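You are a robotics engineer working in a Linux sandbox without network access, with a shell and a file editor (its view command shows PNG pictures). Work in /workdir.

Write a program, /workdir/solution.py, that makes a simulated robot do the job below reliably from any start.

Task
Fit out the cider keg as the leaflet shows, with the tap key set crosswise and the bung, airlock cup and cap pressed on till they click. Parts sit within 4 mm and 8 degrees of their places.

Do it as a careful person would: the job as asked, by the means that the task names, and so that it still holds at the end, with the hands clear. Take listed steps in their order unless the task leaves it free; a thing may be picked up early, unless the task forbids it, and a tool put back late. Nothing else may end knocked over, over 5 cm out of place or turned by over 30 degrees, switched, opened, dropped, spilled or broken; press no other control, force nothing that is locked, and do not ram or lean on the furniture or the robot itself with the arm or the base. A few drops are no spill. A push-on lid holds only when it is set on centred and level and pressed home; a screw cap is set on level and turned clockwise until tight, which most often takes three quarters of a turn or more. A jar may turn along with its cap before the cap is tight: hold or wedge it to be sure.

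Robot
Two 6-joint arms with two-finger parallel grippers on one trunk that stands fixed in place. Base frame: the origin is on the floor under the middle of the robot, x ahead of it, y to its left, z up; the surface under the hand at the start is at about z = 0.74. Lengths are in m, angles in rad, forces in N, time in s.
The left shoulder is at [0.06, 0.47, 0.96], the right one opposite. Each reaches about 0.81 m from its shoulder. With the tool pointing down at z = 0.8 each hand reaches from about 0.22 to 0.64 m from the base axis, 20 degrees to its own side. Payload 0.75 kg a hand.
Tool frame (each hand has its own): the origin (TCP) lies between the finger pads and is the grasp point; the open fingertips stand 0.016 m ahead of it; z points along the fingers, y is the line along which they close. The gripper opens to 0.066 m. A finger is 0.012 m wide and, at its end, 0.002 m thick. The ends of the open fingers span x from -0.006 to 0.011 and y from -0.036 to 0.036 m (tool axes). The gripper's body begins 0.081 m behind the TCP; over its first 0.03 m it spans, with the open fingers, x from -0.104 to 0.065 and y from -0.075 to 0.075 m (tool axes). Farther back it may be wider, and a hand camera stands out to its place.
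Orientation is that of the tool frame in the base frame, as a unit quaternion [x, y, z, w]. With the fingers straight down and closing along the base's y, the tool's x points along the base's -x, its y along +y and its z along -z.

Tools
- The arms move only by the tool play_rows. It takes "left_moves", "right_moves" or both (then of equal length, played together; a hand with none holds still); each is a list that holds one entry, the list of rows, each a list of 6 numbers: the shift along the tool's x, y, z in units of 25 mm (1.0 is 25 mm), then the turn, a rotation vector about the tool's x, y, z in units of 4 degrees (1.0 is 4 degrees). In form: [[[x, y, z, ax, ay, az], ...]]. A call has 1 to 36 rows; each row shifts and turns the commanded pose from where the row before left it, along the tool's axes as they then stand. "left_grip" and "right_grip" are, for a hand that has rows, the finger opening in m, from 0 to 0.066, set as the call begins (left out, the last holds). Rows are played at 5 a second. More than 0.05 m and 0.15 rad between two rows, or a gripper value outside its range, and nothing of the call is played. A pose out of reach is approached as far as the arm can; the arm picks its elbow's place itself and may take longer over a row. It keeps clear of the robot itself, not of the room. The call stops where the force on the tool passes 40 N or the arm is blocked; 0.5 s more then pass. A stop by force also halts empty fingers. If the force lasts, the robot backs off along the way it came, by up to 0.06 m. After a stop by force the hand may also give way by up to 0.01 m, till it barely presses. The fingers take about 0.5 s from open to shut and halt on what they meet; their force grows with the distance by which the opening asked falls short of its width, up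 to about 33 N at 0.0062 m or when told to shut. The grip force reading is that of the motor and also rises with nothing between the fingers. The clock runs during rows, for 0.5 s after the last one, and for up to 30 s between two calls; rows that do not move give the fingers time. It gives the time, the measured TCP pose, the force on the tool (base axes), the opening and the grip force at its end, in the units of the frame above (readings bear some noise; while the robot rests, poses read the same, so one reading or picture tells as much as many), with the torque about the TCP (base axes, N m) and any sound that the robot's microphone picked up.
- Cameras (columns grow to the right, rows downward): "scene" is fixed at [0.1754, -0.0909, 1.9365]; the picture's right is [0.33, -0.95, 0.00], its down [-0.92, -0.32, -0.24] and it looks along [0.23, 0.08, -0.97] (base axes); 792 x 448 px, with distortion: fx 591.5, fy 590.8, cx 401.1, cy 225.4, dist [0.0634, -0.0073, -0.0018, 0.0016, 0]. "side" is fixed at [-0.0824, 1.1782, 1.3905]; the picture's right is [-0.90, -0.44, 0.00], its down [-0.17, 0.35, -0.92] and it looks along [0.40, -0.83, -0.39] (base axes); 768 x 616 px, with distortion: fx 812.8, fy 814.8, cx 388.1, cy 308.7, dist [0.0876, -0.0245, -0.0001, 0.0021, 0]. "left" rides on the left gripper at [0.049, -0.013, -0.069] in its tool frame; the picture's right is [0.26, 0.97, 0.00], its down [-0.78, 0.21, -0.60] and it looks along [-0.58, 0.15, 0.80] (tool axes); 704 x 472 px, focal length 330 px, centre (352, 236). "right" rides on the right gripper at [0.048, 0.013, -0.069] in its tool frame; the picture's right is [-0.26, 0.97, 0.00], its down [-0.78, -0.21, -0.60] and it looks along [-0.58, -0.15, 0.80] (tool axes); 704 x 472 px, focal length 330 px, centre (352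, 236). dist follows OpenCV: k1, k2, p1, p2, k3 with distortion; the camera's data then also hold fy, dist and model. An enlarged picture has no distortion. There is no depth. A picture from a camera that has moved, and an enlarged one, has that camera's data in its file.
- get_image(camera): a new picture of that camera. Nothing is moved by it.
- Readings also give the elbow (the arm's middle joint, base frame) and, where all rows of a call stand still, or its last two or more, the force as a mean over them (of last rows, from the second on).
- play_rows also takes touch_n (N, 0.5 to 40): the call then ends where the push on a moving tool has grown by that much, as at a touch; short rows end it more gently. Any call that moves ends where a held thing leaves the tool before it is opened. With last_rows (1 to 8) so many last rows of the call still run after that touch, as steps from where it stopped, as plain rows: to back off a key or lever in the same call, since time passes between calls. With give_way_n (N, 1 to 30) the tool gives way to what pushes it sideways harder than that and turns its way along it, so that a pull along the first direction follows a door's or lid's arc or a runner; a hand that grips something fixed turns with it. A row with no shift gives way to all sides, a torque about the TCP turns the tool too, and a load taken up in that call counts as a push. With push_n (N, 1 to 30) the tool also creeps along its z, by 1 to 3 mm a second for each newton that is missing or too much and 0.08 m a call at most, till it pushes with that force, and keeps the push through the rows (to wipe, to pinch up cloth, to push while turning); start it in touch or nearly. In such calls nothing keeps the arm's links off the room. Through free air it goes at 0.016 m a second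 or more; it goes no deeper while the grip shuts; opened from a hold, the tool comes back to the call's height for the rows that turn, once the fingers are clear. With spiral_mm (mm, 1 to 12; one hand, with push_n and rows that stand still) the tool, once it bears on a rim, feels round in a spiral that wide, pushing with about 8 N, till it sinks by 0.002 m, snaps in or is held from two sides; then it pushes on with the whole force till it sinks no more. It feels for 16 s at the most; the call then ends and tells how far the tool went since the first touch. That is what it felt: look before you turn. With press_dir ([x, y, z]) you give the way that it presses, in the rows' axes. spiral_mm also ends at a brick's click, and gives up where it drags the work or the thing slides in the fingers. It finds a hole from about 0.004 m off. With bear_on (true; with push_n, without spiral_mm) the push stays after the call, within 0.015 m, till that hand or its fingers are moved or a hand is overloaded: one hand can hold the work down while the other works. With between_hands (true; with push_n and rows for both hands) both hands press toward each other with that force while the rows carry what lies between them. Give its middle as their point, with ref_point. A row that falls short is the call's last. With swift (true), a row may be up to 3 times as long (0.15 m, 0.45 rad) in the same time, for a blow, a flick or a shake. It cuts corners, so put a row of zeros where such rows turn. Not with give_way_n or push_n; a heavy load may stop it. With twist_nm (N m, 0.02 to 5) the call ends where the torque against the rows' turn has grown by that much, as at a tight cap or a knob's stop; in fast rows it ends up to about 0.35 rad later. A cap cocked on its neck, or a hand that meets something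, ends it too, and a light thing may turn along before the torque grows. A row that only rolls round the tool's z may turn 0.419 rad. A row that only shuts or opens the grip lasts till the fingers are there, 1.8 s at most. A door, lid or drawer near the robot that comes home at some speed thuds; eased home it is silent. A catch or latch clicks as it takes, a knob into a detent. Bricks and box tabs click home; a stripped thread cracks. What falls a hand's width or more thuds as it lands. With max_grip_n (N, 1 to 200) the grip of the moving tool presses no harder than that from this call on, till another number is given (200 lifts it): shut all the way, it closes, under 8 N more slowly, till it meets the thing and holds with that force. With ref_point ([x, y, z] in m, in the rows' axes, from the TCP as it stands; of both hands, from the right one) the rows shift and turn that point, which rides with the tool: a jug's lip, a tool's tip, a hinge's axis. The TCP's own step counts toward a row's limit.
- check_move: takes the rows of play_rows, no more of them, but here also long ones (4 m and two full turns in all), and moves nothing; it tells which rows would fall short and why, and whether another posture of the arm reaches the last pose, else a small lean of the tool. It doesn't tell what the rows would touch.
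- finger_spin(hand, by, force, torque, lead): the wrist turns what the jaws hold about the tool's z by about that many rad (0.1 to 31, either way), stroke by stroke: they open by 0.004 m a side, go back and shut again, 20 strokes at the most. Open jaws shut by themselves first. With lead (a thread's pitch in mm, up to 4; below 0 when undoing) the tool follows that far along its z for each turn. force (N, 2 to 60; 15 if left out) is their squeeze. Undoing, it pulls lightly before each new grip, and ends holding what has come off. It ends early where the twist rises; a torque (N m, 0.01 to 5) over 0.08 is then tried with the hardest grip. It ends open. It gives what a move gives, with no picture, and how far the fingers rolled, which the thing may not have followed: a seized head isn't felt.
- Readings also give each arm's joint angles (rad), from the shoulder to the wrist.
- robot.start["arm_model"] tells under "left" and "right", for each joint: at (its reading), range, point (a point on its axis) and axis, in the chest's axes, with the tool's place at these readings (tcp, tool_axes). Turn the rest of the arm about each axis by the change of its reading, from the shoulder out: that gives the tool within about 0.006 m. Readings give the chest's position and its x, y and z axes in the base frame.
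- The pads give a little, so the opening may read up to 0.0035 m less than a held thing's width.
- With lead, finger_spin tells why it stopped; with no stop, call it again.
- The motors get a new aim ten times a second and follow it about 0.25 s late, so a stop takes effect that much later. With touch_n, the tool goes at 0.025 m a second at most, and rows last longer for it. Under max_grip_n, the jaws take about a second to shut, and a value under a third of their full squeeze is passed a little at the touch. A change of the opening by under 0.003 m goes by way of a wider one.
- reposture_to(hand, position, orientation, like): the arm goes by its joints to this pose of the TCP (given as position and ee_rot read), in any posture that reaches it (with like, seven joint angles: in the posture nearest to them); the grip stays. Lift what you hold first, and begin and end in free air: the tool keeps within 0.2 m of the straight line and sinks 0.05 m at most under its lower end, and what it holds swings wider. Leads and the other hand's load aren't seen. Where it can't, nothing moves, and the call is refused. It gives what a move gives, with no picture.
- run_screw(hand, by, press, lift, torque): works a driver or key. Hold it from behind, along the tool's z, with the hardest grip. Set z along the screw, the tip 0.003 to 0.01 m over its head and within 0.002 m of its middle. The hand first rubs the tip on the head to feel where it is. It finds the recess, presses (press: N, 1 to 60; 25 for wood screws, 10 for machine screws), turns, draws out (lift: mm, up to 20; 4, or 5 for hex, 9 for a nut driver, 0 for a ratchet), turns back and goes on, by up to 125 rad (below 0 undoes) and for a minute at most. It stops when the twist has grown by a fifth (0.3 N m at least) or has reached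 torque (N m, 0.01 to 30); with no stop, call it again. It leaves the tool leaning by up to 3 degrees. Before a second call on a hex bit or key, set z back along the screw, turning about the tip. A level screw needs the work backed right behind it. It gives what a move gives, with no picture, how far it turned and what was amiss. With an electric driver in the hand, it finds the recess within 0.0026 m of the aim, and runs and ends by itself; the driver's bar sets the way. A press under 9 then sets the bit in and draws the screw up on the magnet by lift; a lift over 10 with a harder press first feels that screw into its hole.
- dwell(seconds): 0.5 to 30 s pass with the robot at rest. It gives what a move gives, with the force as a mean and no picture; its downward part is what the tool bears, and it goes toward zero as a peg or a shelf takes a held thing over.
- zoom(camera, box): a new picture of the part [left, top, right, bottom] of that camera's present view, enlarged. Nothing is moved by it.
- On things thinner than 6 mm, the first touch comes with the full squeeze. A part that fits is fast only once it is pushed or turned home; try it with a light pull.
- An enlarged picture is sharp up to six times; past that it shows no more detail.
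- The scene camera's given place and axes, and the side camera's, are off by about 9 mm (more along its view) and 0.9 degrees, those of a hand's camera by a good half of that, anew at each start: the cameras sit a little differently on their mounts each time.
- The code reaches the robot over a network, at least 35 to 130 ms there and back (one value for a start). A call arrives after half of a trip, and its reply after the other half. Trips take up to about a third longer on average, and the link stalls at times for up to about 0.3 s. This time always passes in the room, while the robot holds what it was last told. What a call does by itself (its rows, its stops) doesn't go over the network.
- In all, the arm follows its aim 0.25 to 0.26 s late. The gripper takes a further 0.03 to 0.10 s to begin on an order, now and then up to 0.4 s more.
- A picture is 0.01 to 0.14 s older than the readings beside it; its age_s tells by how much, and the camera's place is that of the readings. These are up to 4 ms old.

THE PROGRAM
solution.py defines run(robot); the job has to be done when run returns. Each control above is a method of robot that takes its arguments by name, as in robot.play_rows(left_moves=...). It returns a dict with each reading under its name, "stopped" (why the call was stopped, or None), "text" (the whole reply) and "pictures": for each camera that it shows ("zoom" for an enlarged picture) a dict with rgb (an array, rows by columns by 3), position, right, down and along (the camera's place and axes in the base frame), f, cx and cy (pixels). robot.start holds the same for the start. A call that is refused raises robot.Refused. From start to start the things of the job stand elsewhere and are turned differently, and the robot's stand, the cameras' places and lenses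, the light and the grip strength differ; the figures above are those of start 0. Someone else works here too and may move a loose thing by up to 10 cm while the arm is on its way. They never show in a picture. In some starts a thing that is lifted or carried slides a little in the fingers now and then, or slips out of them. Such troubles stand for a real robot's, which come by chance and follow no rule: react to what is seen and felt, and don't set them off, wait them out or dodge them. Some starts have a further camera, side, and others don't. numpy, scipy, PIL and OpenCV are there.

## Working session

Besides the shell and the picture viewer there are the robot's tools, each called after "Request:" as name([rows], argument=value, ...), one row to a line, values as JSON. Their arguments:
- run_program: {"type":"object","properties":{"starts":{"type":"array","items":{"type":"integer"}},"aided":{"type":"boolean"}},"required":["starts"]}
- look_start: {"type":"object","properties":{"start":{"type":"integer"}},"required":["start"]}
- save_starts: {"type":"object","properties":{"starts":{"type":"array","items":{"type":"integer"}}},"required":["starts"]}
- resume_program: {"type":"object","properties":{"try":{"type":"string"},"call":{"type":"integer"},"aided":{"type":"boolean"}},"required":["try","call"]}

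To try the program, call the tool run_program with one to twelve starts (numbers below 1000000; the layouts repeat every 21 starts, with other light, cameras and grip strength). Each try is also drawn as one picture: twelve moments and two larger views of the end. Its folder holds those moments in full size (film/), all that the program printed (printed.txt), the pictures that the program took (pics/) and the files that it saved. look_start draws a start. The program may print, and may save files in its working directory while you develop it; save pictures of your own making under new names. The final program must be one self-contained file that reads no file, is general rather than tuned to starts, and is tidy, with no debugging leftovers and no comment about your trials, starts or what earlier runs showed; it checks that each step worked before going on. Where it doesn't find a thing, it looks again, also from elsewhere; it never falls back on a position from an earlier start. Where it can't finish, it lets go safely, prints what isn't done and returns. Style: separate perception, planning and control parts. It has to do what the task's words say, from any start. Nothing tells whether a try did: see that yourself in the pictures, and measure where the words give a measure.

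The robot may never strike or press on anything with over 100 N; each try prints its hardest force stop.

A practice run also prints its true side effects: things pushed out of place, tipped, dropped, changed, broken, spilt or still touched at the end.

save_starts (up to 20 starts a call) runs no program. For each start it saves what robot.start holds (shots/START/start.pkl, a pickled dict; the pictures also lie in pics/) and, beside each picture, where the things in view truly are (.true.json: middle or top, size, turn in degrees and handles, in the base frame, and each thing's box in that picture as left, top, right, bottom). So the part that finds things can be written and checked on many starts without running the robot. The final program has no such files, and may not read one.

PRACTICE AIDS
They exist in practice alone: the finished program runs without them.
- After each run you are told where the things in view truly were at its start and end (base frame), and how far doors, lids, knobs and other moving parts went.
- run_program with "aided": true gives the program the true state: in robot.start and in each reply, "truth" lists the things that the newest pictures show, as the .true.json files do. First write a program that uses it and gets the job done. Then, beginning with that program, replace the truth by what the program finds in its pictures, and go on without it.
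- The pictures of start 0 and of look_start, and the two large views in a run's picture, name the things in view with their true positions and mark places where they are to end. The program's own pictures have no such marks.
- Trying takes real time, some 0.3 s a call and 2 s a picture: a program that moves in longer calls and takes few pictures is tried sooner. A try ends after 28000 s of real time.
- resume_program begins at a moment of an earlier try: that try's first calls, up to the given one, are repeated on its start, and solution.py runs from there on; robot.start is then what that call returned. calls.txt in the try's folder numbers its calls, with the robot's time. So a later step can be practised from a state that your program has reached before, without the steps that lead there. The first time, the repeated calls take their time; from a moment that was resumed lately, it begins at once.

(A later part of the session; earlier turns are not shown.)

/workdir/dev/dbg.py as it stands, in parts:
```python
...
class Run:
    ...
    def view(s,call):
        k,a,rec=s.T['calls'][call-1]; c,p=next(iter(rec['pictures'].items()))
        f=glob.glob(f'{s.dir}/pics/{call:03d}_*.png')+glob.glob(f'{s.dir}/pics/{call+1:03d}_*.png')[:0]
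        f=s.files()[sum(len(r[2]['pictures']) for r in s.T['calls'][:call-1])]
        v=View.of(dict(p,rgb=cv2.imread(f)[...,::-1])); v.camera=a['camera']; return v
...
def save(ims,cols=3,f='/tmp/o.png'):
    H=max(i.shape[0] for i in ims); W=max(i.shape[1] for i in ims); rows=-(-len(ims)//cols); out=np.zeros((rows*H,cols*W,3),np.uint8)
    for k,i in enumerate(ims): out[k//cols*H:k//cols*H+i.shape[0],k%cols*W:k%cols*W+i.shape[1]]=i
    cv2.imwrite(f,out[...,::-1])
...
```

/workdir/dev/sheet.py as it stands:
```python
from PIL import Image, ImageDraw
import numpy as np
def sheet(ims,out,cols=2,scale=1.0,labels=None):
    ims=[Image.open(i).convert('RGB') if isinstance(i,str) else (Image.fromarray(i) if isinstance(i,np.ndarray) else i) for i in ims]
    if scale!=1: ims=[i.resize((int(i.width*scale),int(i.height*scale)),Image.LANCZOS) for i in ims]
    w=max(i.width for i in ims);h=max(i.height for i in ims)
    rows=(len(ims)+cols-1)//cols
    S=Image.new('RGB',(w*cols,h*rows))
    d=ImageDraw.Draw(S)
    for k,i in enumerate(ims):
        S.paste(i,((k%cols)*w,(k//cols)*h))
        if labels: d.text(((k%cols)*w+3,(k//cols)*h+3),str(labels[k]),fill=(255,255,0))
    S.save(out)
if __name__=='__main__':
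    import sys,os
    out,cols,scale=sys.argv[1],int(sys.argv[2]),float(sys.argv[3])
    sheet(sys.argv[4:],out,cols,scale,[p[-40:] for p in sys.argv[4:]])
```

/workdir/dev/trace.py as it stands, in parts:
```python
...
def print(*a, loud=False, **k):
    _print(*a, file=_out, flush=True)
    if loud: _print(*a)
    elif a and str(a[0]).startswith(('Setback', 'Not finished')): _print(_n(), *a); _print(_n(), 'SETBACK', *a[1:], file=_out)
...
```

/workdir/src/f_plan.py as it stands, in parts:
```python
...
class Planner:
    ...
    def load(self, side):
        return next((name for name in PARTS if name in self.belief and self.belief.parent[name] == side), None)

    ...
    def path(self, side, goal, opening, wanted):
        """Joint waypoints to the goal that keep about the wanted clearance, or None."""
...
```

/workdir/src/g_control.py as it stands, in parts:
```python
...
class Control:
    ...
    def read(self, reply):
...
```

```bash
cd /workdir; cat dev/dbg.py; head -20 runs/039_start23/log.txt | cut -c1-150; head -20 runs/039_start26/log.txt | cut -c1-150; ls runs/039_start23/pics | head -24 | tr '\n' ' '; diff <(sed -n '/def search(/,/def search_on/p' src/e_sight.py) <(sed -n '/def search(/,/def recognise/p' /tmp/src_031/e_sight.py) | head -50
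```

```text
import sys,pickle,glob,time,json
sys.path.insert(0,'/workdir/dev')
from sheet import sheet
for f in sorted(glob.glob('/workdir/src/*.py')): exec(compile(open(f).read(),f,'exec'),globals())
np.set_printoptions(precision=2,suppress=True,linewidth=200)
def draw(view,items,scale=1,gamma=0.8):
    im=(255*(np.clip(view.rgb,0,255)/255.)**gamma).astype(np.uint8)
    if scale!=1: im=cv2.resize(im,None,fx=scale,fy=scale,interpolation=cv2.INTER_CUBIC)
    for shape,frame,covers,col in items:
        px=view.pixel_size(apply(frame,shape.middle))
        P,_=visible_edges(view,shape,frame,covers,max(4*px/scale,0.0004))
        for u in (view.project(apply(frame,P))+.5)*scale-.5: cv2.circle(im,tuple(int(round(x*16)) for x in u),12,col,-1,cv2.LINE_AA,4)
    return im
def tool_of(r,h): return pose(r[h+'_position'],Rotation.from_quat(r[h+'_ee_rot']).as_matrix())
def keg_true(t):
    a=t['yaw']*DEG; c=np.array(t['centre'])-0.02725*np.array([np.cos(a),np.sin(a),0]); c[2]=0.74
    return pose(c,rot_about(2,a))
NAMES={'keg':'oak keg','key':'tap key','thermometer':'dial thermometer','bell':'airlock bell','bung':'bored bung','cup':'airlock cup','cap':'airlock cap','low block':'low fitting block','tall block':'tall fitting block','leaflet':'leaflet'}
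def true_pose(n,t):
    if n=='keg': return keg_true(t)
    R=rot_about(2,t['yaw']*DEG)@rot_about(0,t.get('tilt',0)*DEG)
    return pose(np.array(t['centre'])-R@SHAPES[n].middle,R)
def scene_data(s): return pickle.load(open(glob.glob(f'/workdir/runs/0[01][09]_start{s}/data.pkl')[0],'rb'))
def crop(view,T,shape,half=0.05,size=200,items=None):
    a,_=view.aimed(apply(T,shape.middle),half,2*half/size); return draw(a,items if items is not None else [(shape,T,[],(0,255,0))],1)
class Run:
    def __init__(s,name):
        s.dir=glob.glob(f'/workdir/runs/*{name}')[-1]; s.T=pickle.load(open(s.dir+'/trace.pkl','rb')); s.n=int(s.dir.split('start')[-1])
    def view(s,call):
        k,a,rec=s.T['calls'][call-1]; c,p=next(iter(rec['pictures'].items()))
        f=glob.glob(f'{s.dir}/pics/{call:03d}_*.png')+glob.glob(f'{s.dir}/pics/{call+1:03d}_*.png')[:0]
        f=s.files()[sum(len(r[2]['pictures']) for r in s.T['calls'][:call-1])]
        v=View.of(dict(p,rgb=cv2.imread(f)[...,::-1])); v.camera=a['camera']; return v
    def files(s): return [f for f in sorted(glob.glob(s.dir+'/pics/*.png'),key=lambda f:int(f.split('/')[-1].split('_')[0])) if not f.split('/')[-1].startswith('000')]
    def meas(s,call,name=None): return [m for m in s.T['meas'] if m['call']==call and name in (None,m['name'])]
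    def belief(s,m):
        st=pickle.load(open('/workdir/shots/0/start.pkl','rb')); B=Belief({h:Kinematics(h,st) for h in SIDES})
        for k,v in m['value'].items(): B.put(k,v,spread(MM,DEG),m['parent'][k])
        B.joints,B.opening=dict(m['joints']),dict(m['opening']); return B
    def pic(s,call,name=None,half=None,size=400,plain=False):
        v=s.view(call); ms=[m for m in s.meas(call) if m['name'] in SHAPES]
        if not ms: return v.rgb.astype(np.uint8)
        v=v.at(ms[-1]['cam']); fix=lambda m:ms[-1]['cam']@inverse(m['cam'])@m['frame']
        items=[] if plain else [(SHAPES[m['name']],fix(m),[],(0,255,0) if m['score']>least_score(m['name']) else (255,0,255)) for m in ms]
        if name is None: return draw(v,items)
        m=[m for m in ms if m['name']==name][-1]
        return crop(v,fix(m),SHAPES[name],half or SHAPES[name].radius*1.2,size,items)
def save(ims,cols=3,f='/tmp/o.png'):
    H=max(i.shape[0] for i in ims); W=max(i.shape[1] for i in ims); rows=-(-len(ims)//cols); out=np.zeros((rows*H,cols*W,3),np.uint8)
    for k,i in enumerate(ims): out[k//cols*H:k//cols*H+i.shape[0],k%cols*W:k%cols*W+i.shape[1]]=i
    cv2.imwrite(f,out[...,::-1])
START0=pickle.load(open('/workdir/shots/0/start.pkl','rb'))
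def joint_log(R,side):
    """per play_rows call: integrated command (up to the unknown start), joints, torques"""
    A=Kinematics(side,START0); C=None; out=[]
    for i,(k,a,r) in enumerate(R.T['calls']):
        if k not in('play_rows','dwell'): continue
        rows=a.get(side+'_moves',[[]])[0]
        if C is None: C=np.eye(4)
        Cs=[]
        for w in rows: w=np.array(w); C=C@pose(w[:3]*0.025,rot(w[3:]*4*DEG)); Cs.append(C)
        q=np.array(r[side+'_joint angles'])[MOVING_JOINTS]
        out.append(dict(call=i+1,C=C,Cs=Cs,q=q,t=r['time'],tau=A.jacobian(q).T@np.r_[r[side+'_contact_force'],r[side+'_moment']],n=len(rows),stopped=r['stopped']))
    return A,out
#0 t=0 SURVEY
   #1 move l 546mm short[-0.9 1.3 0.4][-0.4 -0.3 0.4] F[5.9 4.0 4.4]
   #2 move r 434mm short[0.7 -1.1 -1.3][0.5 0.0 -0.1] F[6.3 -3.6 5.0]
   #4 search scene keg [472.6 -108.8 831.5] tilt 0
   #7 search scene leaflet [815.5 -353.1 872.5] tilt 0
   #8 search scene tall block [625.2 178.1 775.9] tilt 0
   #9 search scene low block [539.8 -300.2 753.9] tilt 0
   #10 see s/key 0.78 n56 d[0.4 0.2 -0.7][0.5 -0.5 -0.5] sd[0.9 1.0 1.9]
   #10 see s/key 0.78 n56 d[0.4 0.2 -0.8][0.5 -0.5 -0.5] sd[0.9 1.0 1.9]
   #11 search scene bung [427.7 88.3 755.3] tilt 0
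   #12 search scene cap [379.3 -353.0 753.0] tilt 0
   #13 search scene bell False
   #14 search scene thermometer [478.0 419.7 778.0] tilt 179
   #20 search scene cup [715.7 -523.1 760.5] tilt 80
#20 t=9 CALIBRATE left
   #21 see l/left fingers 0.99 n43 d[-8.3 -2.5 0.5][-0.1 0.3 -0.3] sd[4.0 4.0 4.0]
   #22 move l 652mm short[-1.9 -1.7 0.1][-0.1 -0.2 -0.3] F[-6.0 10.2 -1.0]
   #23 see l/keg 0.91 n151 d[6.0 13.4 -7.1][4.4 -3.8 -6.4] sd[25.5 21.8 12.1]
   #24 move l 155mm short[-0.6 0.0 1.3][-0.5 0.2 -0.1] F[1.4 -1.7 3.2]
   #25 see l/keg 0.88 n183 d[0.8 -6.2 10.1][-1.2 -0.3 -0.5] sd[8.7 5.7 8.7]
#0 t=0 SURVEY
   #1 TEXT head pan, tilt: [-0.052, 0.967]
   #1 move l 483mm short[1.2 0.1 -0.8][-0.6 -0.1 0.2] F[6.3 4.2 3.7]
   #2 TEXT head pan, tilt: [-0.052, 0.967]
   #2 move r 509mm short[-1.1 -0.5 0.9][0.1 -0.3 -0.0] F[5.5 -3.7 2.7]
   #4 search scene keg [358.9 -48.0 831.5] tilt 0
   #5 search scene leaflet [796.5 -382.6 872.5] tilt 0
   #7 search scene tall block [619.2 188.0 776.0] tilt 0
   #8 search scene low block [530.2 -281.3 753.9] tilt 0
   #9 see s/key 0.72 n61 d[0.4 -0.4 -0.7][0.1 -0.1 -1.8] sd[1.4 0.8 1.3]
   #9 see s/key 0.53 n61 d[-1.2 -0.4 -1.6][0.7 -1.4 0.0] sd[1.4 0.8 1.3]
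   #9 see s/key 0.50 n58 d[-0.1 -0.2 0.3][0.7 0.0 5.7] sd[1.4 0.8 1.3]
   #9 see s/key 0.72 n61 d[0.4 -0.4 -0.7][0.1 -0.1 -1.9] sd[1.5 0.9 1.3]
   #10 search scene bung [464.2 300.2 756.6] tilt 0
   #11 search scene cap [363.5 -230.8 753.0] tilt 1
   #12 search scene bell [490.3 145.5 764.8] tilt 1
   #13 search scene thermometer [333.0 244.0 779.1] tilt 180
   #19 search scene cup False
#19 t=9 CALIBRATE left
   #20 see l/left fingers 0.99 n41 d[2.1 0.3 3.9][-0.3 0.3 0.0] sd[4.0 4.0 4.0]
000_left.json 000_left.png 000_right.json 000_right.png 000_scene.json 000_scene.png 000_side.json 000_side.png 004_zoom.json 004_zoom.png 005_zoom.json 005_zoom.png 006_zoom.json 006_zoom.png 008_zoom.json 008_zoom.png 009_zoom.json 009_zoom.png 010_zoom.json 010_zoom.png 011_zoom.json 011_zoom.png 012_zoom.json 012_zoom.png 1c1
<     def search(self, view, name):
---
>     def search(self, view, name, tries=3):
4,6c4
<         for spot in table.spots(name, 6):
<             if any(np.linalg.norm(apply(frame, shape.middle) - spot) < 25 * MM for shape, frame in self.belief.things()):
<                 continue
---
>         for spot in table.spots(name, tries):
24c22,34
<     def search_on(self, camera, name, base, frames, doubt):
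---
>     def search_block(self, camera):
>         """Looks for the key in the holes of the tall block. False if it isn't there."""
>         view, fits = self.view(camera, apply(self.belief["tall block"], KEY_HOLES.mean(0)), 70 * MM), []
>         for hole, turn in itertools.product(KEY_HOLES, range(0, 180, 30)):
>             self.belief.put("key", pose(hole, rot_about(2, turn * DEG)), IN_HOLE, "tall block")
>             fit, _ = self.match(view, "key", SHAPES["key"], self.covers(camera, "key"), FIT_NOISE)
>             fits.append((fit.score, self.belief.value["key"]))
>         self.belief.put("key", max(fits, key=lambda pair: pair[0])[1], IN_HOLE, "tall block")
>         if not self.measure(view, "key"):
>             self.belief.drop("key")
>         return "key" in self.belief
> 
>     def recognise(self, view, camera, name, spot, table):
```

```bash
cd /workdir; cat > /tmp/a.py <<'E'
exec(open('/workdir/dev/dbg.py').read())
ims=[]
for s in (23,26):
    R=Run(f'039_start{s}'); v=R.view(3); ims.append(v.rgb.astype(np.uint8))
    ims.append(R.view(13 if s==23 else 14).rgb.astype(np.uint8))
save(ims,2)
E
python /tmp/a.py
```

```text
(no output)
```

View /tmp/o.png

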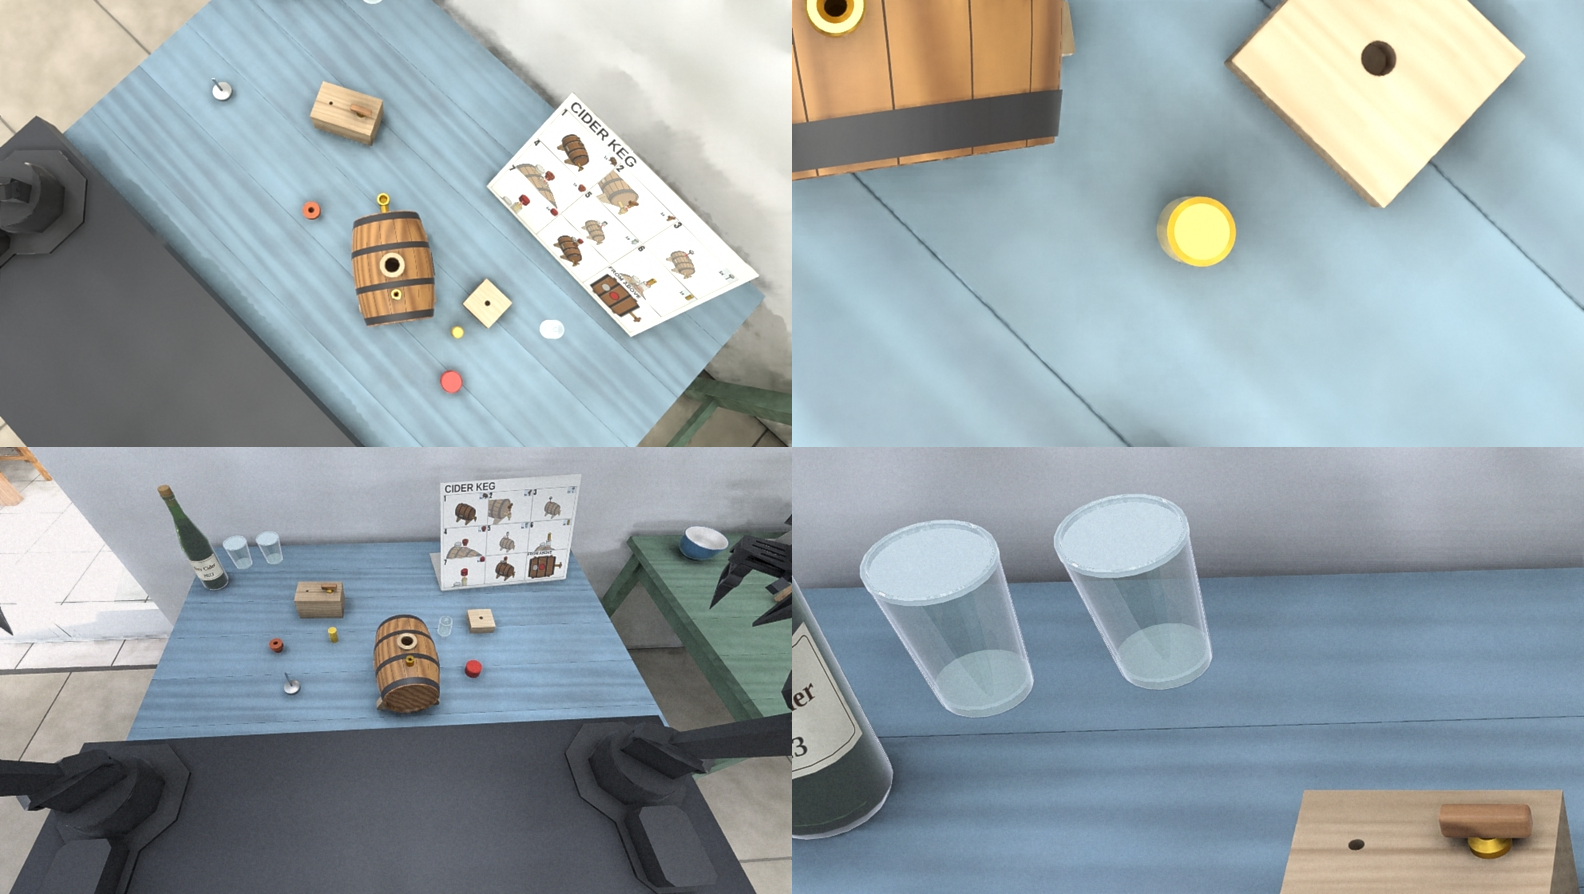

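```bash
cd /workdir; sed -n 75,237p src/c_vision.py; cat > /tmp/a.py <<'E'
exec(open('/workdir/dev/dbg.py').read())
ims=[]
for s in (23,26):
    R=Run(f'039_start{s}')
    for c in range(15 if s==23 else 14,21 if s==23 else 20): ims.append(cv2.resize(R.view(c).rgb.astype(np.uint8),None,fx=.5,fy=.5,interpolation=cv2.INTER_AREA))
save(ims,3)
E
python /tmp/a.py
```

```text
        for solid in () if shape.clear else shape.solids:
            with np.errstate(divide="ignore", invalid="ignore"):
                sides = (np.array([solid.corners.min(0) - margin, solid.corners.max(0) + margin])[:, None] - starts) / ways
            enter = np.maximum(sides.min(0).max(1), RAY_STEPS[0])
            leave = np.minimum(sides.max(0).min(1), lengths - 20 * MM)
            rays = (enter < leave) & ~out
            if rays.any():
                trail = starts[rays] + np.linspace(enter[rays], leave[rays], 24)[..., None] * ways[rays]
                out[rays] = (solid.distance(trail) < margin).any(0)
    return out


def visible_edges(view, shape, frame, covers, step):
    """The shape's edges that the view shows: points and tangents in the shape's own frame.

    The points are a step apart at the shape's middle, and closer where it is nearer the camera.
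    """
    eye = apply(inverse(frame), view.eye)
    points, tangents = shape.edges(eye, step / 3)
    ways = unit(eye - points)
    shares = np.linalg.norm(eye - shape.middle) / np.linalg.norm(eye - points, axis=1) / 3
    keep = np.diff(np.floor(np.cumsum(shares)), prepend=0) > 0
    keep &= view.contains(view.project(apply(frame, points)), 3)
    keep &= np.linalg.norm(np.cross(ways, tangents), axis=1) > 0.25
    keep[keep] = ~hidden(apply(frame, points[keep]), view.eye, covers)
    if not shape.clear:
        trail = points[keep] + RAY_STEPS[:, None, None] * ways[keep]
        keep[keep] = (shape.distance(trail, MM) > -0.25 * MM).all(0)
    return points[keep], tangents[keep]


def edge_normals(view, frame, points, tangents):
    pixels = view.project(apply(frame, points))
    along = unit(view.project(apply(frame, points + 1e-4 * tangents)) - pixels)
    return pixels, along[:, ::-1] * [1, -1]


def find_edges(view, pixels, normals, reach, keep=4):
    """The clearest colour steps across each edge point: their offsets and strengths (0 to 1)."""
    offsets = np.arange(-np.ceil(reach) - 3, np.ceil(reach) + 3.1, 0.5)
    across = pixels[:, None] + offsets[:, None] * normals[:, None]
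    along = normals[:, None, ::-1] * [1, -1]
    colour = sum(view.sample(across + slide * along) for slide in (-1.5, -0.5, 0.5, 1.5)) / 4
    colour = cv2.GaussianBlur(colour, (9, 1), 1.4)
    slope = np.linalg.norm(np.gradient(colour, 0.5, axis=1), axis=-1)
    slope[~view.contains(across, 1)] = 0
    before, here, after = slope[:, :-2], slope[:, 1:-1], slope[:, 2:]
    contrast = here / (colour.mean(-1)[:, 1:-1] + 40) * ((here > before) & (here >= after) & (before * after > 0))
    exact = offsets[1:-1] + 0.25 * (after - before) / np.maximum(2 * here - before - after, 1e-6)
    strength = contrast ** 2 / (contrast ** 2 + 0.035 ** 2)
    best = np.argsort(-contrast * np.exp(-0.5 * (offsets[1:-1] / reach) ** 2), axis=1)[:, :keep]
    strength = np.take_along_axis(strength, best, 1)
    return np.where(strength > 0, np.take_along_axis(exact, best, 1), 0), strength


class EdgeMatch:
    """A shape's edge points in one view, with the colour steps that lie near them."""

    def __init__(self, view, shape, frame, covers, reach, count):
        self.view = view
        self.pixel = view.pixel_size(apply(frame, shape.middle))
        step = max(min(shape.radius, 0.5 * view.size[1] * self.pixel) * 12 / count, 2.5 * self.pixel)
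        self.points, tangents = visible_edges(view, shape, frame, covers, step)
        if len(self.points):
            self.pixels, self.normals = edge_normals(view, frame, self.points, tangents)
            self.offsets, self.strength = find_edges(view, self.pixels, self.normals,
                                                     np.clip(reach / self.pixel, 3, 40))

    def residuals(self, frame, blur):
        """How far each point is from its edge (pixels), how sure that is, and the Jacobian."""
        view, placed = self.view, apply(frame, self.points)
        moved = np.sum((view.project(placed) - self.pixels) * self.normals, 1)
        gaps = self.offsets - moved[:, None]
        weights = self.strength * np.exp(-0.5 * (gaps / blur) ** 2)
        total = weights.sum(1)
        local = (placed - view.eye) @ view.frame[:3, :3]
        slope = np.c_[self.normals, -np.sum(self.normals * local[:, :2], 1) / local[:, 2]]
        slope = (slope * view.focal / local[:, 2:]) @ view.frame[:3, :3].T
        jacobian = np.c_[slope, np.cross(placed - frame[:3, 3], slope)]
        return (weights * gaps).sum(1) / (total + 1e-9), total / (total + 0.15), jacobian

    def support(self, frame, tolerance):
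        moved = np.sum((self.view.project(apply(frame, self.points)) - self.pixels) * self.normals, 1)
        return (self.strength * np.exp(-0.5 * ((self.offsets - moved[:, None]) / tolerance) ** 2)).max(1)


class Fit:
    """A fitted pose, its covariance, and the share of the expected edges that were found."""

    def __init__(self, frame, covariance, score, count):
        self.frame, self.covariance, self.score, self.count = frame, covariance, score, count


def fit_pose(views, shape, start, prior, covariance, covers=(), reach=3 * MM, rounds=3, count=160):
    """Moves the shape from start till its edges lie on those of the views."""
    frame, stiffness = start, np.linalg.inv(covariance)
    for turn in range(rounds):
        width = reach * 0.45 ** turn
        matches = [EdgeMatch(view, shape, frame, covers, 1.5 * width, count) for view in views]
        matches = [match for match in matches if len(match.points) > 3]
        if not matches:
            return Fit(start, covariance, 0.0, 0)
        for share in (0.6, 0.5, 0.4, 0.3, 0.25, 0.2, 0.2):
            normal, pull = stiffness.copy(), stiffness @ step_between(frame, prior)
            for match in matches:
                blur = max(share * width / match.pixel, 0.7)
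                gaps, weights, jacobian = match.residuals(frame, blur)
                weighted = jacobian.T * weights / (blur ** 2 + 0.5) / max(1.0, len(gaps) / 40)
                normal += weighted @ jacobian
                pull += weighted @ gaps
            frame = nudged(frame, np.linalg.solve(normal, pull))
    support = np.concatenate([match.support(frame, max(1.0, 0.3 * MM / match.pixel)) for match in matches])
    return Fit(frame, np.linalg.inv(normal), support.mean(), len(support))


def edge_maps(rgb, directions=8):
    """For each direction, how clearly the picture has an edge with that normal (0 to 1)."""
    smooth = cv2.GaussianBlur(rgb, (0, 0), 0.8)
    scale = 1 / (8 * (smooth.mean(-1) + 40))
    dx, dy = cv2.Sobel(smooth, cv2.CV_32F, 1, 0), cv2.Sobel(smooth, cv2.CV_32F, 0, 1)
    xx, xy, yy = ((a * b).sum(-1) * scale ** 2 for a, b in ((dx, dx), (dx, dy), (dy, dy)))
    energy = xx + yy + 1e-9
    maps = []
    for turn in np.arange(directions) * np.pi / directions:
        cos, sin = float(np.cos(turn)), float(np.sin(turn))
        aligned = (xx * cos * cos + 2 * xy * cos * sin + yy * sin * sin) / energy
        maps.append(energy / (energy + 0.04 ** 2) * (aligned ** 4 - 0.27))
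    return maps


def slide_template(maps, pixels, kinds, reach):
    """The mean of maps[kind] under the pixels, for every shift of up to reach pixels."""
    total, size = np.zeros((2 * reach + 1,) * 2, np.float32), 2 * reach + 1
    count = 0
    for (x, y), kind in zip(np.round(pixels).astype(int) - reach, kinds):
        if min(x, y) >= 0 and max(x, y) + size <= len(maps[kind]):
            total += maps[kind][y:y + size, x:x + size]
            count += 1
    return total / max(count, 1)


def scan(view, shape, frames, reach, cell, covers=(), keep=3):
    """Slides the shape, in each of the poses, across the view by up to reach.

    Returns the best places as (score, pose); each pose is swung about the camera.
    """
    middle = apply(frames[0], shape.middle)
    distance = np.linalg.norm(middle - view.eye)
    aimed, valid = view.aimed(middle, reach + min(1.25 * shape.radius, 0.9 * distance) + 2 * cell, cell)
    maps, steps = [m * valid for m in edge_maps(aimed.rgb)], int(reach / cell)
    found = []
    for frame in frames:
        points, tangents = visible_edges(view, shape, frame, covers, max(2 * cell, shape.radius / 16))
        if len(points) < 8:
            continue
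        pixels, normals = edge_normals(aimed, frame, points, tangents)
        kinds = np.round(np.arctan2(normals[:, 1], normals[:, 0]) * len(maps) / np.pi).astype(int) % len(maps)
        score = slide_template(maps, pixels, kinds, steps)
        peaks = np.argwhere(score >= cv2.dilate(score, np.ones((7, 7))))
        for y, x in peaks[np.argsort(-score[tuple(peaks.T)])[:keep]]:
            swing = rot_between(middle - view.eye, aimed.rays(aimed.centre + (x - steps, y - steps)))
            found.append((score[y, x], pose(view.eye, swing) @ shifted(frame, -view.eye)))
    return sorted(found, key=lambda item: -item[0])[:keep]
```

View /tmp/o.png

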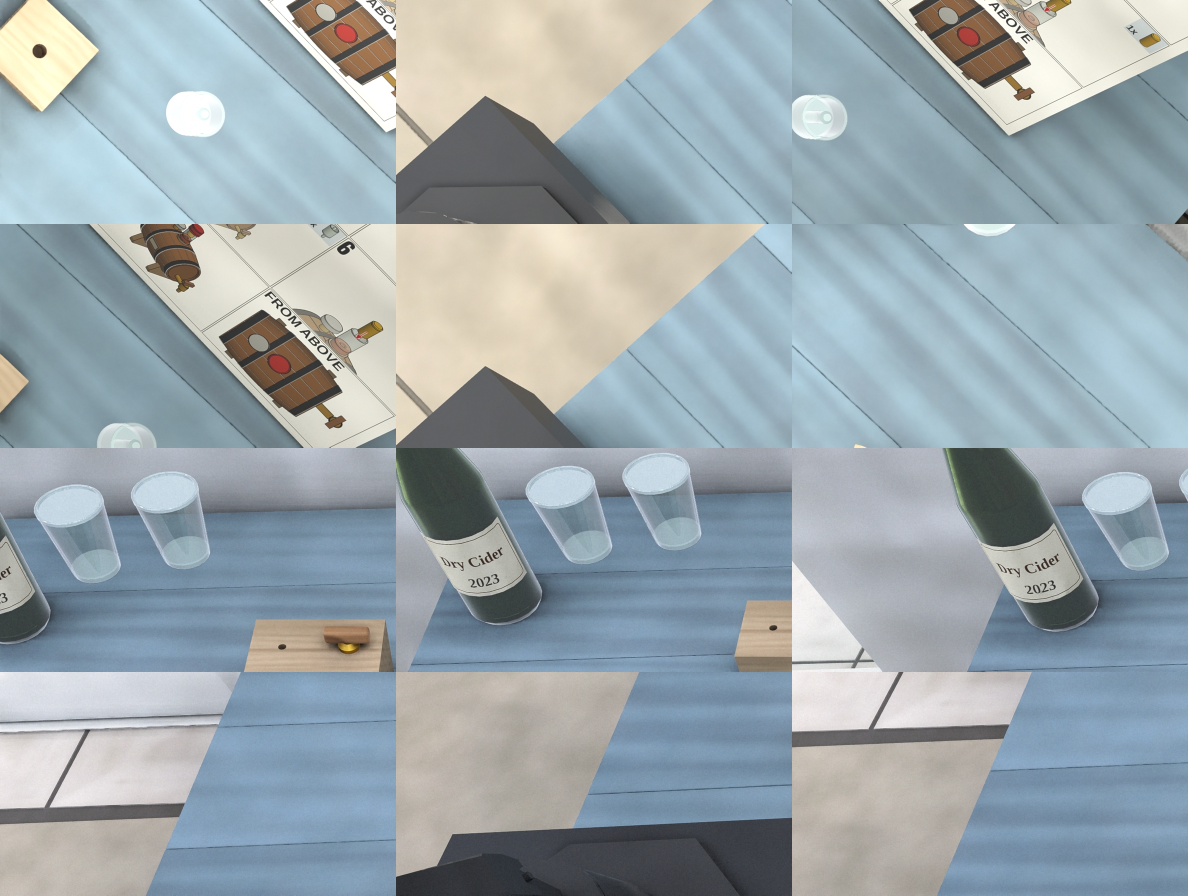

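Request:
save_starts(starts=[40,42,44,45,46,48,49,50,51,52,53,54,55,56,57,58,59,60,61,62])

```text
shots/40: start.pkl, pics/000_scene.true.json, pics/000_right.true.json, pics/000_left.true.json, pics/000_side.true.json
shots/42: start.pkl, pics/000_scene.true.json, pics/000_right.true.json, pics/000_left.true.json, pics/000_side.true.json
shots/44: start.pkl, pics/000_scene.true.json, pics/000_right.true.json, pics/000_left.true.json, pics/000_side.true.json
shots/45: start.pkl, pics/000_scene.true.json, pics/000_right.true.json, pics/000_left.true.json, pics/000_side.true.json
shots/46: start.pkl, pics/000_scene.true.json, pics/000_right.true.json, pics/000_left.true.json, pics/000_side.true.json
shots/48: start.pkl, pics/000_scene.true.json, pics/000_right.true.json, pics/000_left.true.json, pics/000_side.true.json
shots/49: start.pkl, pics/000_scene.true.json, pics/000_right.true.json, pics/000_left.true.json, pics/000_side.true.json
shots/50: start.pkl, pics/000_scene.true.json, pics/000_right.true.json, pics/000_left.true.json, pics/000_side.true.json
shots/51: start.pkl, pics/000_scene.true.json, pics/000_right.true.json, pics/000_left.true.json, pics/000_side.true.json
shots/52: start.pkl, pics/000_scene.true.json, pics/000_right.true.json, pics/000_left.true.json, pics/000_side.true.json
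shots/53: start.pkl, pics/000_scene.true.json, pics/000_right.true.json, pics/000_left.true.json, pics/000_side.true.json
shots/54: start.pkl, pics/000_scene.true.json, pics/000_right.true.json, pics/000_left.true.json, pics/000_side.true.json
shots/55: start.pkl, pics/000_scene.true.json, pics/000_right.true.json, pics/000_left.true.json, pics/000_side.true.json
shots/56: start.pkl, pics/000_scene.true.json, pics/000_right.true.json, pics/000_left.true.json, pics/000_side.true.json
shots/57: start.pkl, pics/000_scene.true.json, pics/000_right.true.json, pics/000_left.true.json, pics/000_side.true.json
shots/58: start.pkl, pics/000_scene.true.json, pics/000_right.true.json, pics/000_left.true.json, pics/000_side.true.json
shots/59: start.pkl, pics/000_scene.true.json, pics/000_right.true.json, pics/000_left.true.json, pics/000_side.true.json
shots/60: start.pkl, pics/000_scene.true.json, pics/000_right.true.json, pics/000_left.true.json, pics/000_side.true.json
shots/61: start.pkl, pics/000_scene.true.json, pics/000_right.true.json, pics/000_left.true.json, pics/000_side.true.json
shots/62: start.pkl, pics/000_scene.true.json, pics/000_right.true.json, pics/000_left.true.json, pics/000_side.true.json
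```

```bash
cd /workdir; cat src/b_shapes.py | sed -n 95,176p; sed -n 1,101p src/d_belief.py
```

```text
@functools.lru_cache(64)
def hand_balls(opening):
    """The hand as balls in the tool frame, for sweeping it through the room."""
    finger = np.vstack([beads((0, 1.4, 15, 1.4), (-8.5, 12.5, -27, 8.5)),
                        beads((6.8, 1.4, 15, 1.4), (9, 12.5, -27, 8.5)),
                        beads((-10, 14, -38, 11), (-14, 17, -62, 16)),
                        beads((12, 14, -38, 11), (19, 17, -55, 16))]) + [0, opening * MM / 2, 0, 0]
    return np.vstack([finger, finger * [1, -1, 1, 1],
                      beads((18, -60, -95, 19), (18, 60, -95, 19)), beads((-18, -60, -95, 19), (-18, 60, -95, 19)),
                      beads((0, 0, -120, 38), (0, 0, -200, 40)), beads((-45, 0, -110, 18), (-88, 0, -116, 31)),
                      beads((52, -10, -75, 18), (52, 10, -75, 18))])


# ======================================================================================
# Geometry: the arms
# ======================================================================================

UPPER_ARM, FOREARM, HAND = 0.30594, 0.3, 0.1997
ELBOW_BEND = np.arctan2(0.06, 0.3)
MOVING_JOINTS = [0, 1, 3, 4, 5, 6]
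LINK = Shape(box((-42, 42), (-42, 42), (-30, 330), rounding=25))
FINGERS_DOWN = np.diag([-1.0, 1.0, -1.0])


def leaning(heading, lean):
    """The tool's axes with the fingers leaning from straight down toward a heading."""
    return rot_about(2, heading) @ rot_about(1, -np.asarray(lean)) @ FINGERS_DOWN


class Kinematics:
    """One arm's geometry. Joint angles come in sets of six, one set or many."""

    def __init__(self, side, start):
        model = start["arm_model"][side]
        self.shoulder = np.array(start["chest position"]) + model["point"][1]
        self.limits = np.array(model["range"])[MOVING_JOINTS]
        self.mirror = -SIDES[side]

    def chain(self, joints):
        """The elbow, the wrist, the tool's pose and the six joint axes."""
        q = np.moveaxis(np.asarray(joints, float), -1, 0)
        waist = rot_about(2, self.mirror * q[0])
        elbow = self.shoulder + (waist @ rot_about(1, q[1] + ELBOW_BEND))[..., 2] * UPPER_ARM
        forearm = waist @ rot_about(1, q[1] + q[2]) @ rot_about(2, self.mirror * q[3])
        wrist = elbow + forearm[..., 2] * FOREARM
        tool = forearm @ rot_about(1, q[4]) @ rot_about(2, self.mirror * q[5])
        axes = [self.mirror * waist[..., 2], waist[..., 1], waist[..., 1],
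                self.mirror * forearm[..., 2], forearm[..., 1], self.mirror * tool[..., 2]]
        return elbow, wrist, pose(wrist + tool[..., 2] * HAND, tool), axes

    def tool(self, joints):
        return self.chain(joints)[2]

    def body(self, joints, opening):
        """The hand, the forearm and the upper arm as (shape, pose)."""
        elbow, wrist, tool, _ = self.chain(joints)
        return [(hand_shape(round(opening / MM)), tool), (LINK, pose(elbow, rot_between(UP, wrist - elbow))),
                (LINK, pose(self.shoulder, rot_between(UP, elbow - self.shoulder)))]

    def jacobian(self, joints):
        elbow, wrist, tool, axes = self.chain(joints)
        pivots = np.array([self.shoulder, self.shoulder, elbow, wrist, wrist, wrist])
        return np.c_[np.cross(axes, tool[:3, 3] - pivots), axes].T

    def joints(self, tool):
        """The joint angles for a tool pose; not a number where it is out of reach."""
        wrist = tool[..., :3, 3] - tool[..., :3, 2] * HAND - self.shoulder
        heading, span = np.arctan2(wrist[..., 1], wrist[..., 0]), np.linalg.norm(wrist, axis=-1)
        with np.errstate(invalid="ignore"):
            lift = np.arccos(wrist[..., 2] / span) - np.arccos(
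                (UPPER_ARM ** 2 + span ** 2 - FOREARM ** 2) / (2 * UPPER_ARM * span))
            bend = np.arccos((span ** 2 - UPPER_ARM ** 2 - FOREARM ** 2) / (2 * UPPER_ARM * FOREARM))
        rest = np.swapaxes(rot_about(2, heading) @ rot_about(1, lift + bend), -1, -2) @ tool[..., :3, :3]
        return np.stack([self.mirror * heading, lift - ELBOW_BEND, bend + ELBOW_BEND,
                         self.mirror * np.arctan2(rest[..., 1, 2], rest[..., 0, 2]),
                         np.arccos(np.clip(rest[..., 2, 2], -1, 1)),
                         self.mirror * np.arctan2(rest[..., 2, 1], -rest[..., 2, 0])], -1)

    def ease(self, joints):
        """How far the posture is from a limit, a straight elbow or a straight wrist (rad)."""
        low = np.maximum(self.limits[:, 0], [-9, -9, ELBOW_BEND + 0.25, -9, 0.2, -9])
        return np.nan_to_num(np.minimum(joints - low, self.limits[:, 1] - joints).min(-1), nan=-1.0)


# ======================================================================================
# Perception: what is known of the arms, the cameras and the things
# ======================================================================================

JOINT_ERRORS = np.diag((np.array([1.2, 0.5, 0.6, 3.0, 2.0, 3.0]) * DEG) ** 2)
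HAND_CAMERA_ERROR = spread(4 * MM, 0.45 * DEG)
SCENE_CAMERA_ERROR = spread(12 * MM, 0.8 * DEG)


class Belief:
    """A Kalman filter over the joint offsets, the camera mounts and the poses of things.

    Each pose is kept in the frame of its parent: the room (None), a hand or another thing.
    A hand's entry is its arm's six joint offsets.
    """

    def __init__(self, arms):
        self.arms, self.joints, self.opening = arms, {}, {}
        self.value, self.parent, self.slot, self.covariance = {}, {}, {}, np.zeros((0, 0))
        for side in arms:
            self.put(side, np.zeros(6), JOINT_ERRORS)

    def put(self, name, value, covariance, parent=None):
        """Enters a thing anew, forgetting what was known of it."""
        if name not in self.slot:
            self.slot[name] = slice(len(self.covariance), len(self.covariance) + 6)
            self.covariance = np.pad(self.covariance, (0, 6))
        slot = self.slot[name]
        self.covariance[slot], self.covariance[:, slot] = 0, 0
        self.covariance[slot, slot] = covariance
        self.value[name], self.parent[name] = value, parent

    def drop(self, name):
        self.value.pop(name, None)

    def __contains__(self, name):
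        return name in self.value and (self.parent[name] is None or self.parent[name] in self)

    def __getitem__(self, name):
        return self.locate(name)[0]

    def locate(self, name):
        """The pose in the room, and how it moves with the filter's state."""
        slope = np.zeros((6, len(self.covariance)))
        if name is None:
            return np.eye(4), slope
        if name in self.arms:
            joints = self.joints[name] + self.value[name]
            slope[:, self.slot[name]] = self.arms[name].jacobian(joints)
            return self.arms[name].tool(joints), slope
        base, slope = self.locate(self.parent[name])
        frame = base @ self.value[name]
        slope = lever(frame[:3, 3] - base[:3, 3]) @ slope
        slope[:, self.slot[name]] = np.kron(np.eye(2), base[:3, :3])
        return frame, slope

    def rides_on(self, name, base):
        return name is not None and (name == base or self.rides_on(self.parent[name], base))

    def things(self, *but):
        """Every known thing as (shape, pose)."""
        return [(shape, self[name]) for name, shape in SHAPES.items() if name in self and name not in but]

    def body(self, side):
        return self.arms[side].body(self.joints[side] + self.value[side], self.opening[side])

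    def posed(self, side, joints):
        """The belief as it would be with an arm at other true joint angles."""
        belief = copy.copy(self)
        belief.joints = {**self.joints, side: joints - self.value[side]}
        return belief

    def relative(self, name, other):
        """The thing's pose in the room, and how it moves with the state as seen from the other."""
        (frame, slope), (base, base_slope) = self.locate(name), self.locate(other)
        return frame, slope - lever(frame[:3, 3] - base[:3, 3]) @ base_slope

    def doubt(self, name, other):
        slope = self.relative(name, other)[1]
        return slope @ self.covariance @ slope.T

    def loosen(self, name, covariance, pivot=None):
        """Allows for the thing having moved, round a pivot; both are given in its parent's frame."""
        if pivot is not None:
            shift = lever(self.value[name][:3, 3] - pivot)
            covariance = shift @ covariance @ shift.T
        self.covariance[self.slot[name], self.slot[name]] += covariance

    def learn(self, name, other, fit, prior):
        """Takes in a fit of the thing as seen from the other, made under that prior covariance."""
        frame, slope = self.relative(name, other)
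        gain = self.covariance @ slope.T @ np.linalg.inv(prior)
        step = step_between(frame, fit.frame)
        change = gain @ step
        curvature = spread(0.03 * np.linalg.norm(step[:3]), 0.03 * np.linalg.norm(step[3:]))
        self.covariance = self.covariance - gain @ (prior - fit.covariance - curvature) @ gain.T
        for key, value in self.value.items():
            part = change[self.slot[key]]
            self.value[key] = value + part if key in self.arms else nudged(value, part)
```

```bash
cd /workdir; cat > /tmp/a.py <<'E'
exec(open('/workdir/dev/dbg.py').read())
import os
ims=[]
for s in range(21,63):
    f=f'/workdir/shots/{s}/start.pkl'
    if not os.path.exists(f): continue
    st=pickle.load(open(f,'rb')); p=st['pictures']['scene']; im=p['rgb']
    k=min(266/im.shape[1],170/im.shape[0]); im=cv2.resize(im,None,fx=k,fy=k,interpolation=cv2.INTER_AREA).copy()
    cv2.putText(im,str(s),(2,14),0,0.5,(255,0,0),2); ims.append(im)
    print(s,p['rgb'].shape[:2],round(p['f']),np.round(p['position'],2),'side' in st['pictures'],end=' | ')
save(ims,6)
E
python /tmp/a.py
```

```text
21 (448, 792) 470 [0.46 0.2  1.94] True | 22 (448, 792) 483 [0.48 0.08 1.87] True | 23 (448, 792) 583 [ 0.39 -0.21  1.96] True | 24 (448, 792) 433 [0.19 0.18 2.  ] True | 25 (448, 792) 456 [ 0.39 -0.2   1.95] True | 26 (448, 792) 326 [-0.13 -0.    1.48] True | 27 (448, 792) 396 [ 0.24 -0.04  1.87] True | 28 (448, 792) 486 [ 0.16 -0.09  1.88] True | 29 (448, 792) 592 [0.69 0.12 1.88] True | 30 (448, 792) 592 [0.06 0.15 2.24] True | 31 (448, 792) 538 [ 0.06 -0.16  1.92] True | 32 (448, 792) 545 [0.58 0.02 2.01] True | 33 (448, 792) 499 [0.17 0.04 2.09] True | 34 (448, 792) 404 [ 0.26 -0.09  1.95] True | 35 (448, 792) 329 [0.58 0.12 1.93] True | 36 (448, 792) 432 [0.58 0.09 1.95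] True | 37 (448, 792) 503 [ 0.32 -0.36  1.86] True | 38 (448, 792) 592 [ 0.06 -0.07  2.28] True | 39 (448, 792) 426 [ 0.25 -0.29  1.84] True | 40 (448, 792) 404 [ 0.43 -0.07  1.89] True | 42 (448, 792) 455 [0.46 0.11 1.95] True | 44 (448, 792) 432 [0.56 0.11 1.96] True | 45 (448, 792) 549 [ 0.6  -0.01  1.86] True | 46 (448, 792) 592 [ 0.18 -0.44  1.87] True | 48 (448, 792) 592 [0.02 0.02 1.95] True | 49 (448, 792) 331 [0.37 0.02 1.92] True | 50 (448, 792) 581 [ 0.28 -0.38  1.86] True | 51 (448, 792) 574 [0.18 0.11 1.91] True | 52 (448, 792) 532 [ 0.65 -0.14  1.94] True | 53 (448, 792) 324 [0.48 0.1  2.03] True | 54 (448, 792) 368 [ 0.48 -0.06  1.96] True | 55 (448, 792) 545 [ 0.29 -0.14  1.95] True | 56 (448, 792) 592 [0.05 0.07 1.9 ] True | 57 (448, 792) 592 [ 0.27 -0.03  1.93] True | 58 (448, 792) 553 [ 0.27 -0.08  1.91] True | 59 (448, 792) 315 [ 0.6  -0.14  1.94] True | 60 (448, 792) 520 [0.27 0.21 1.87] True | 61 (448, 792) 592 [0.09 0.05 1.91] True | 62 (448, 792) 313 [ 0.48 -0.2   1.88] True | 
```

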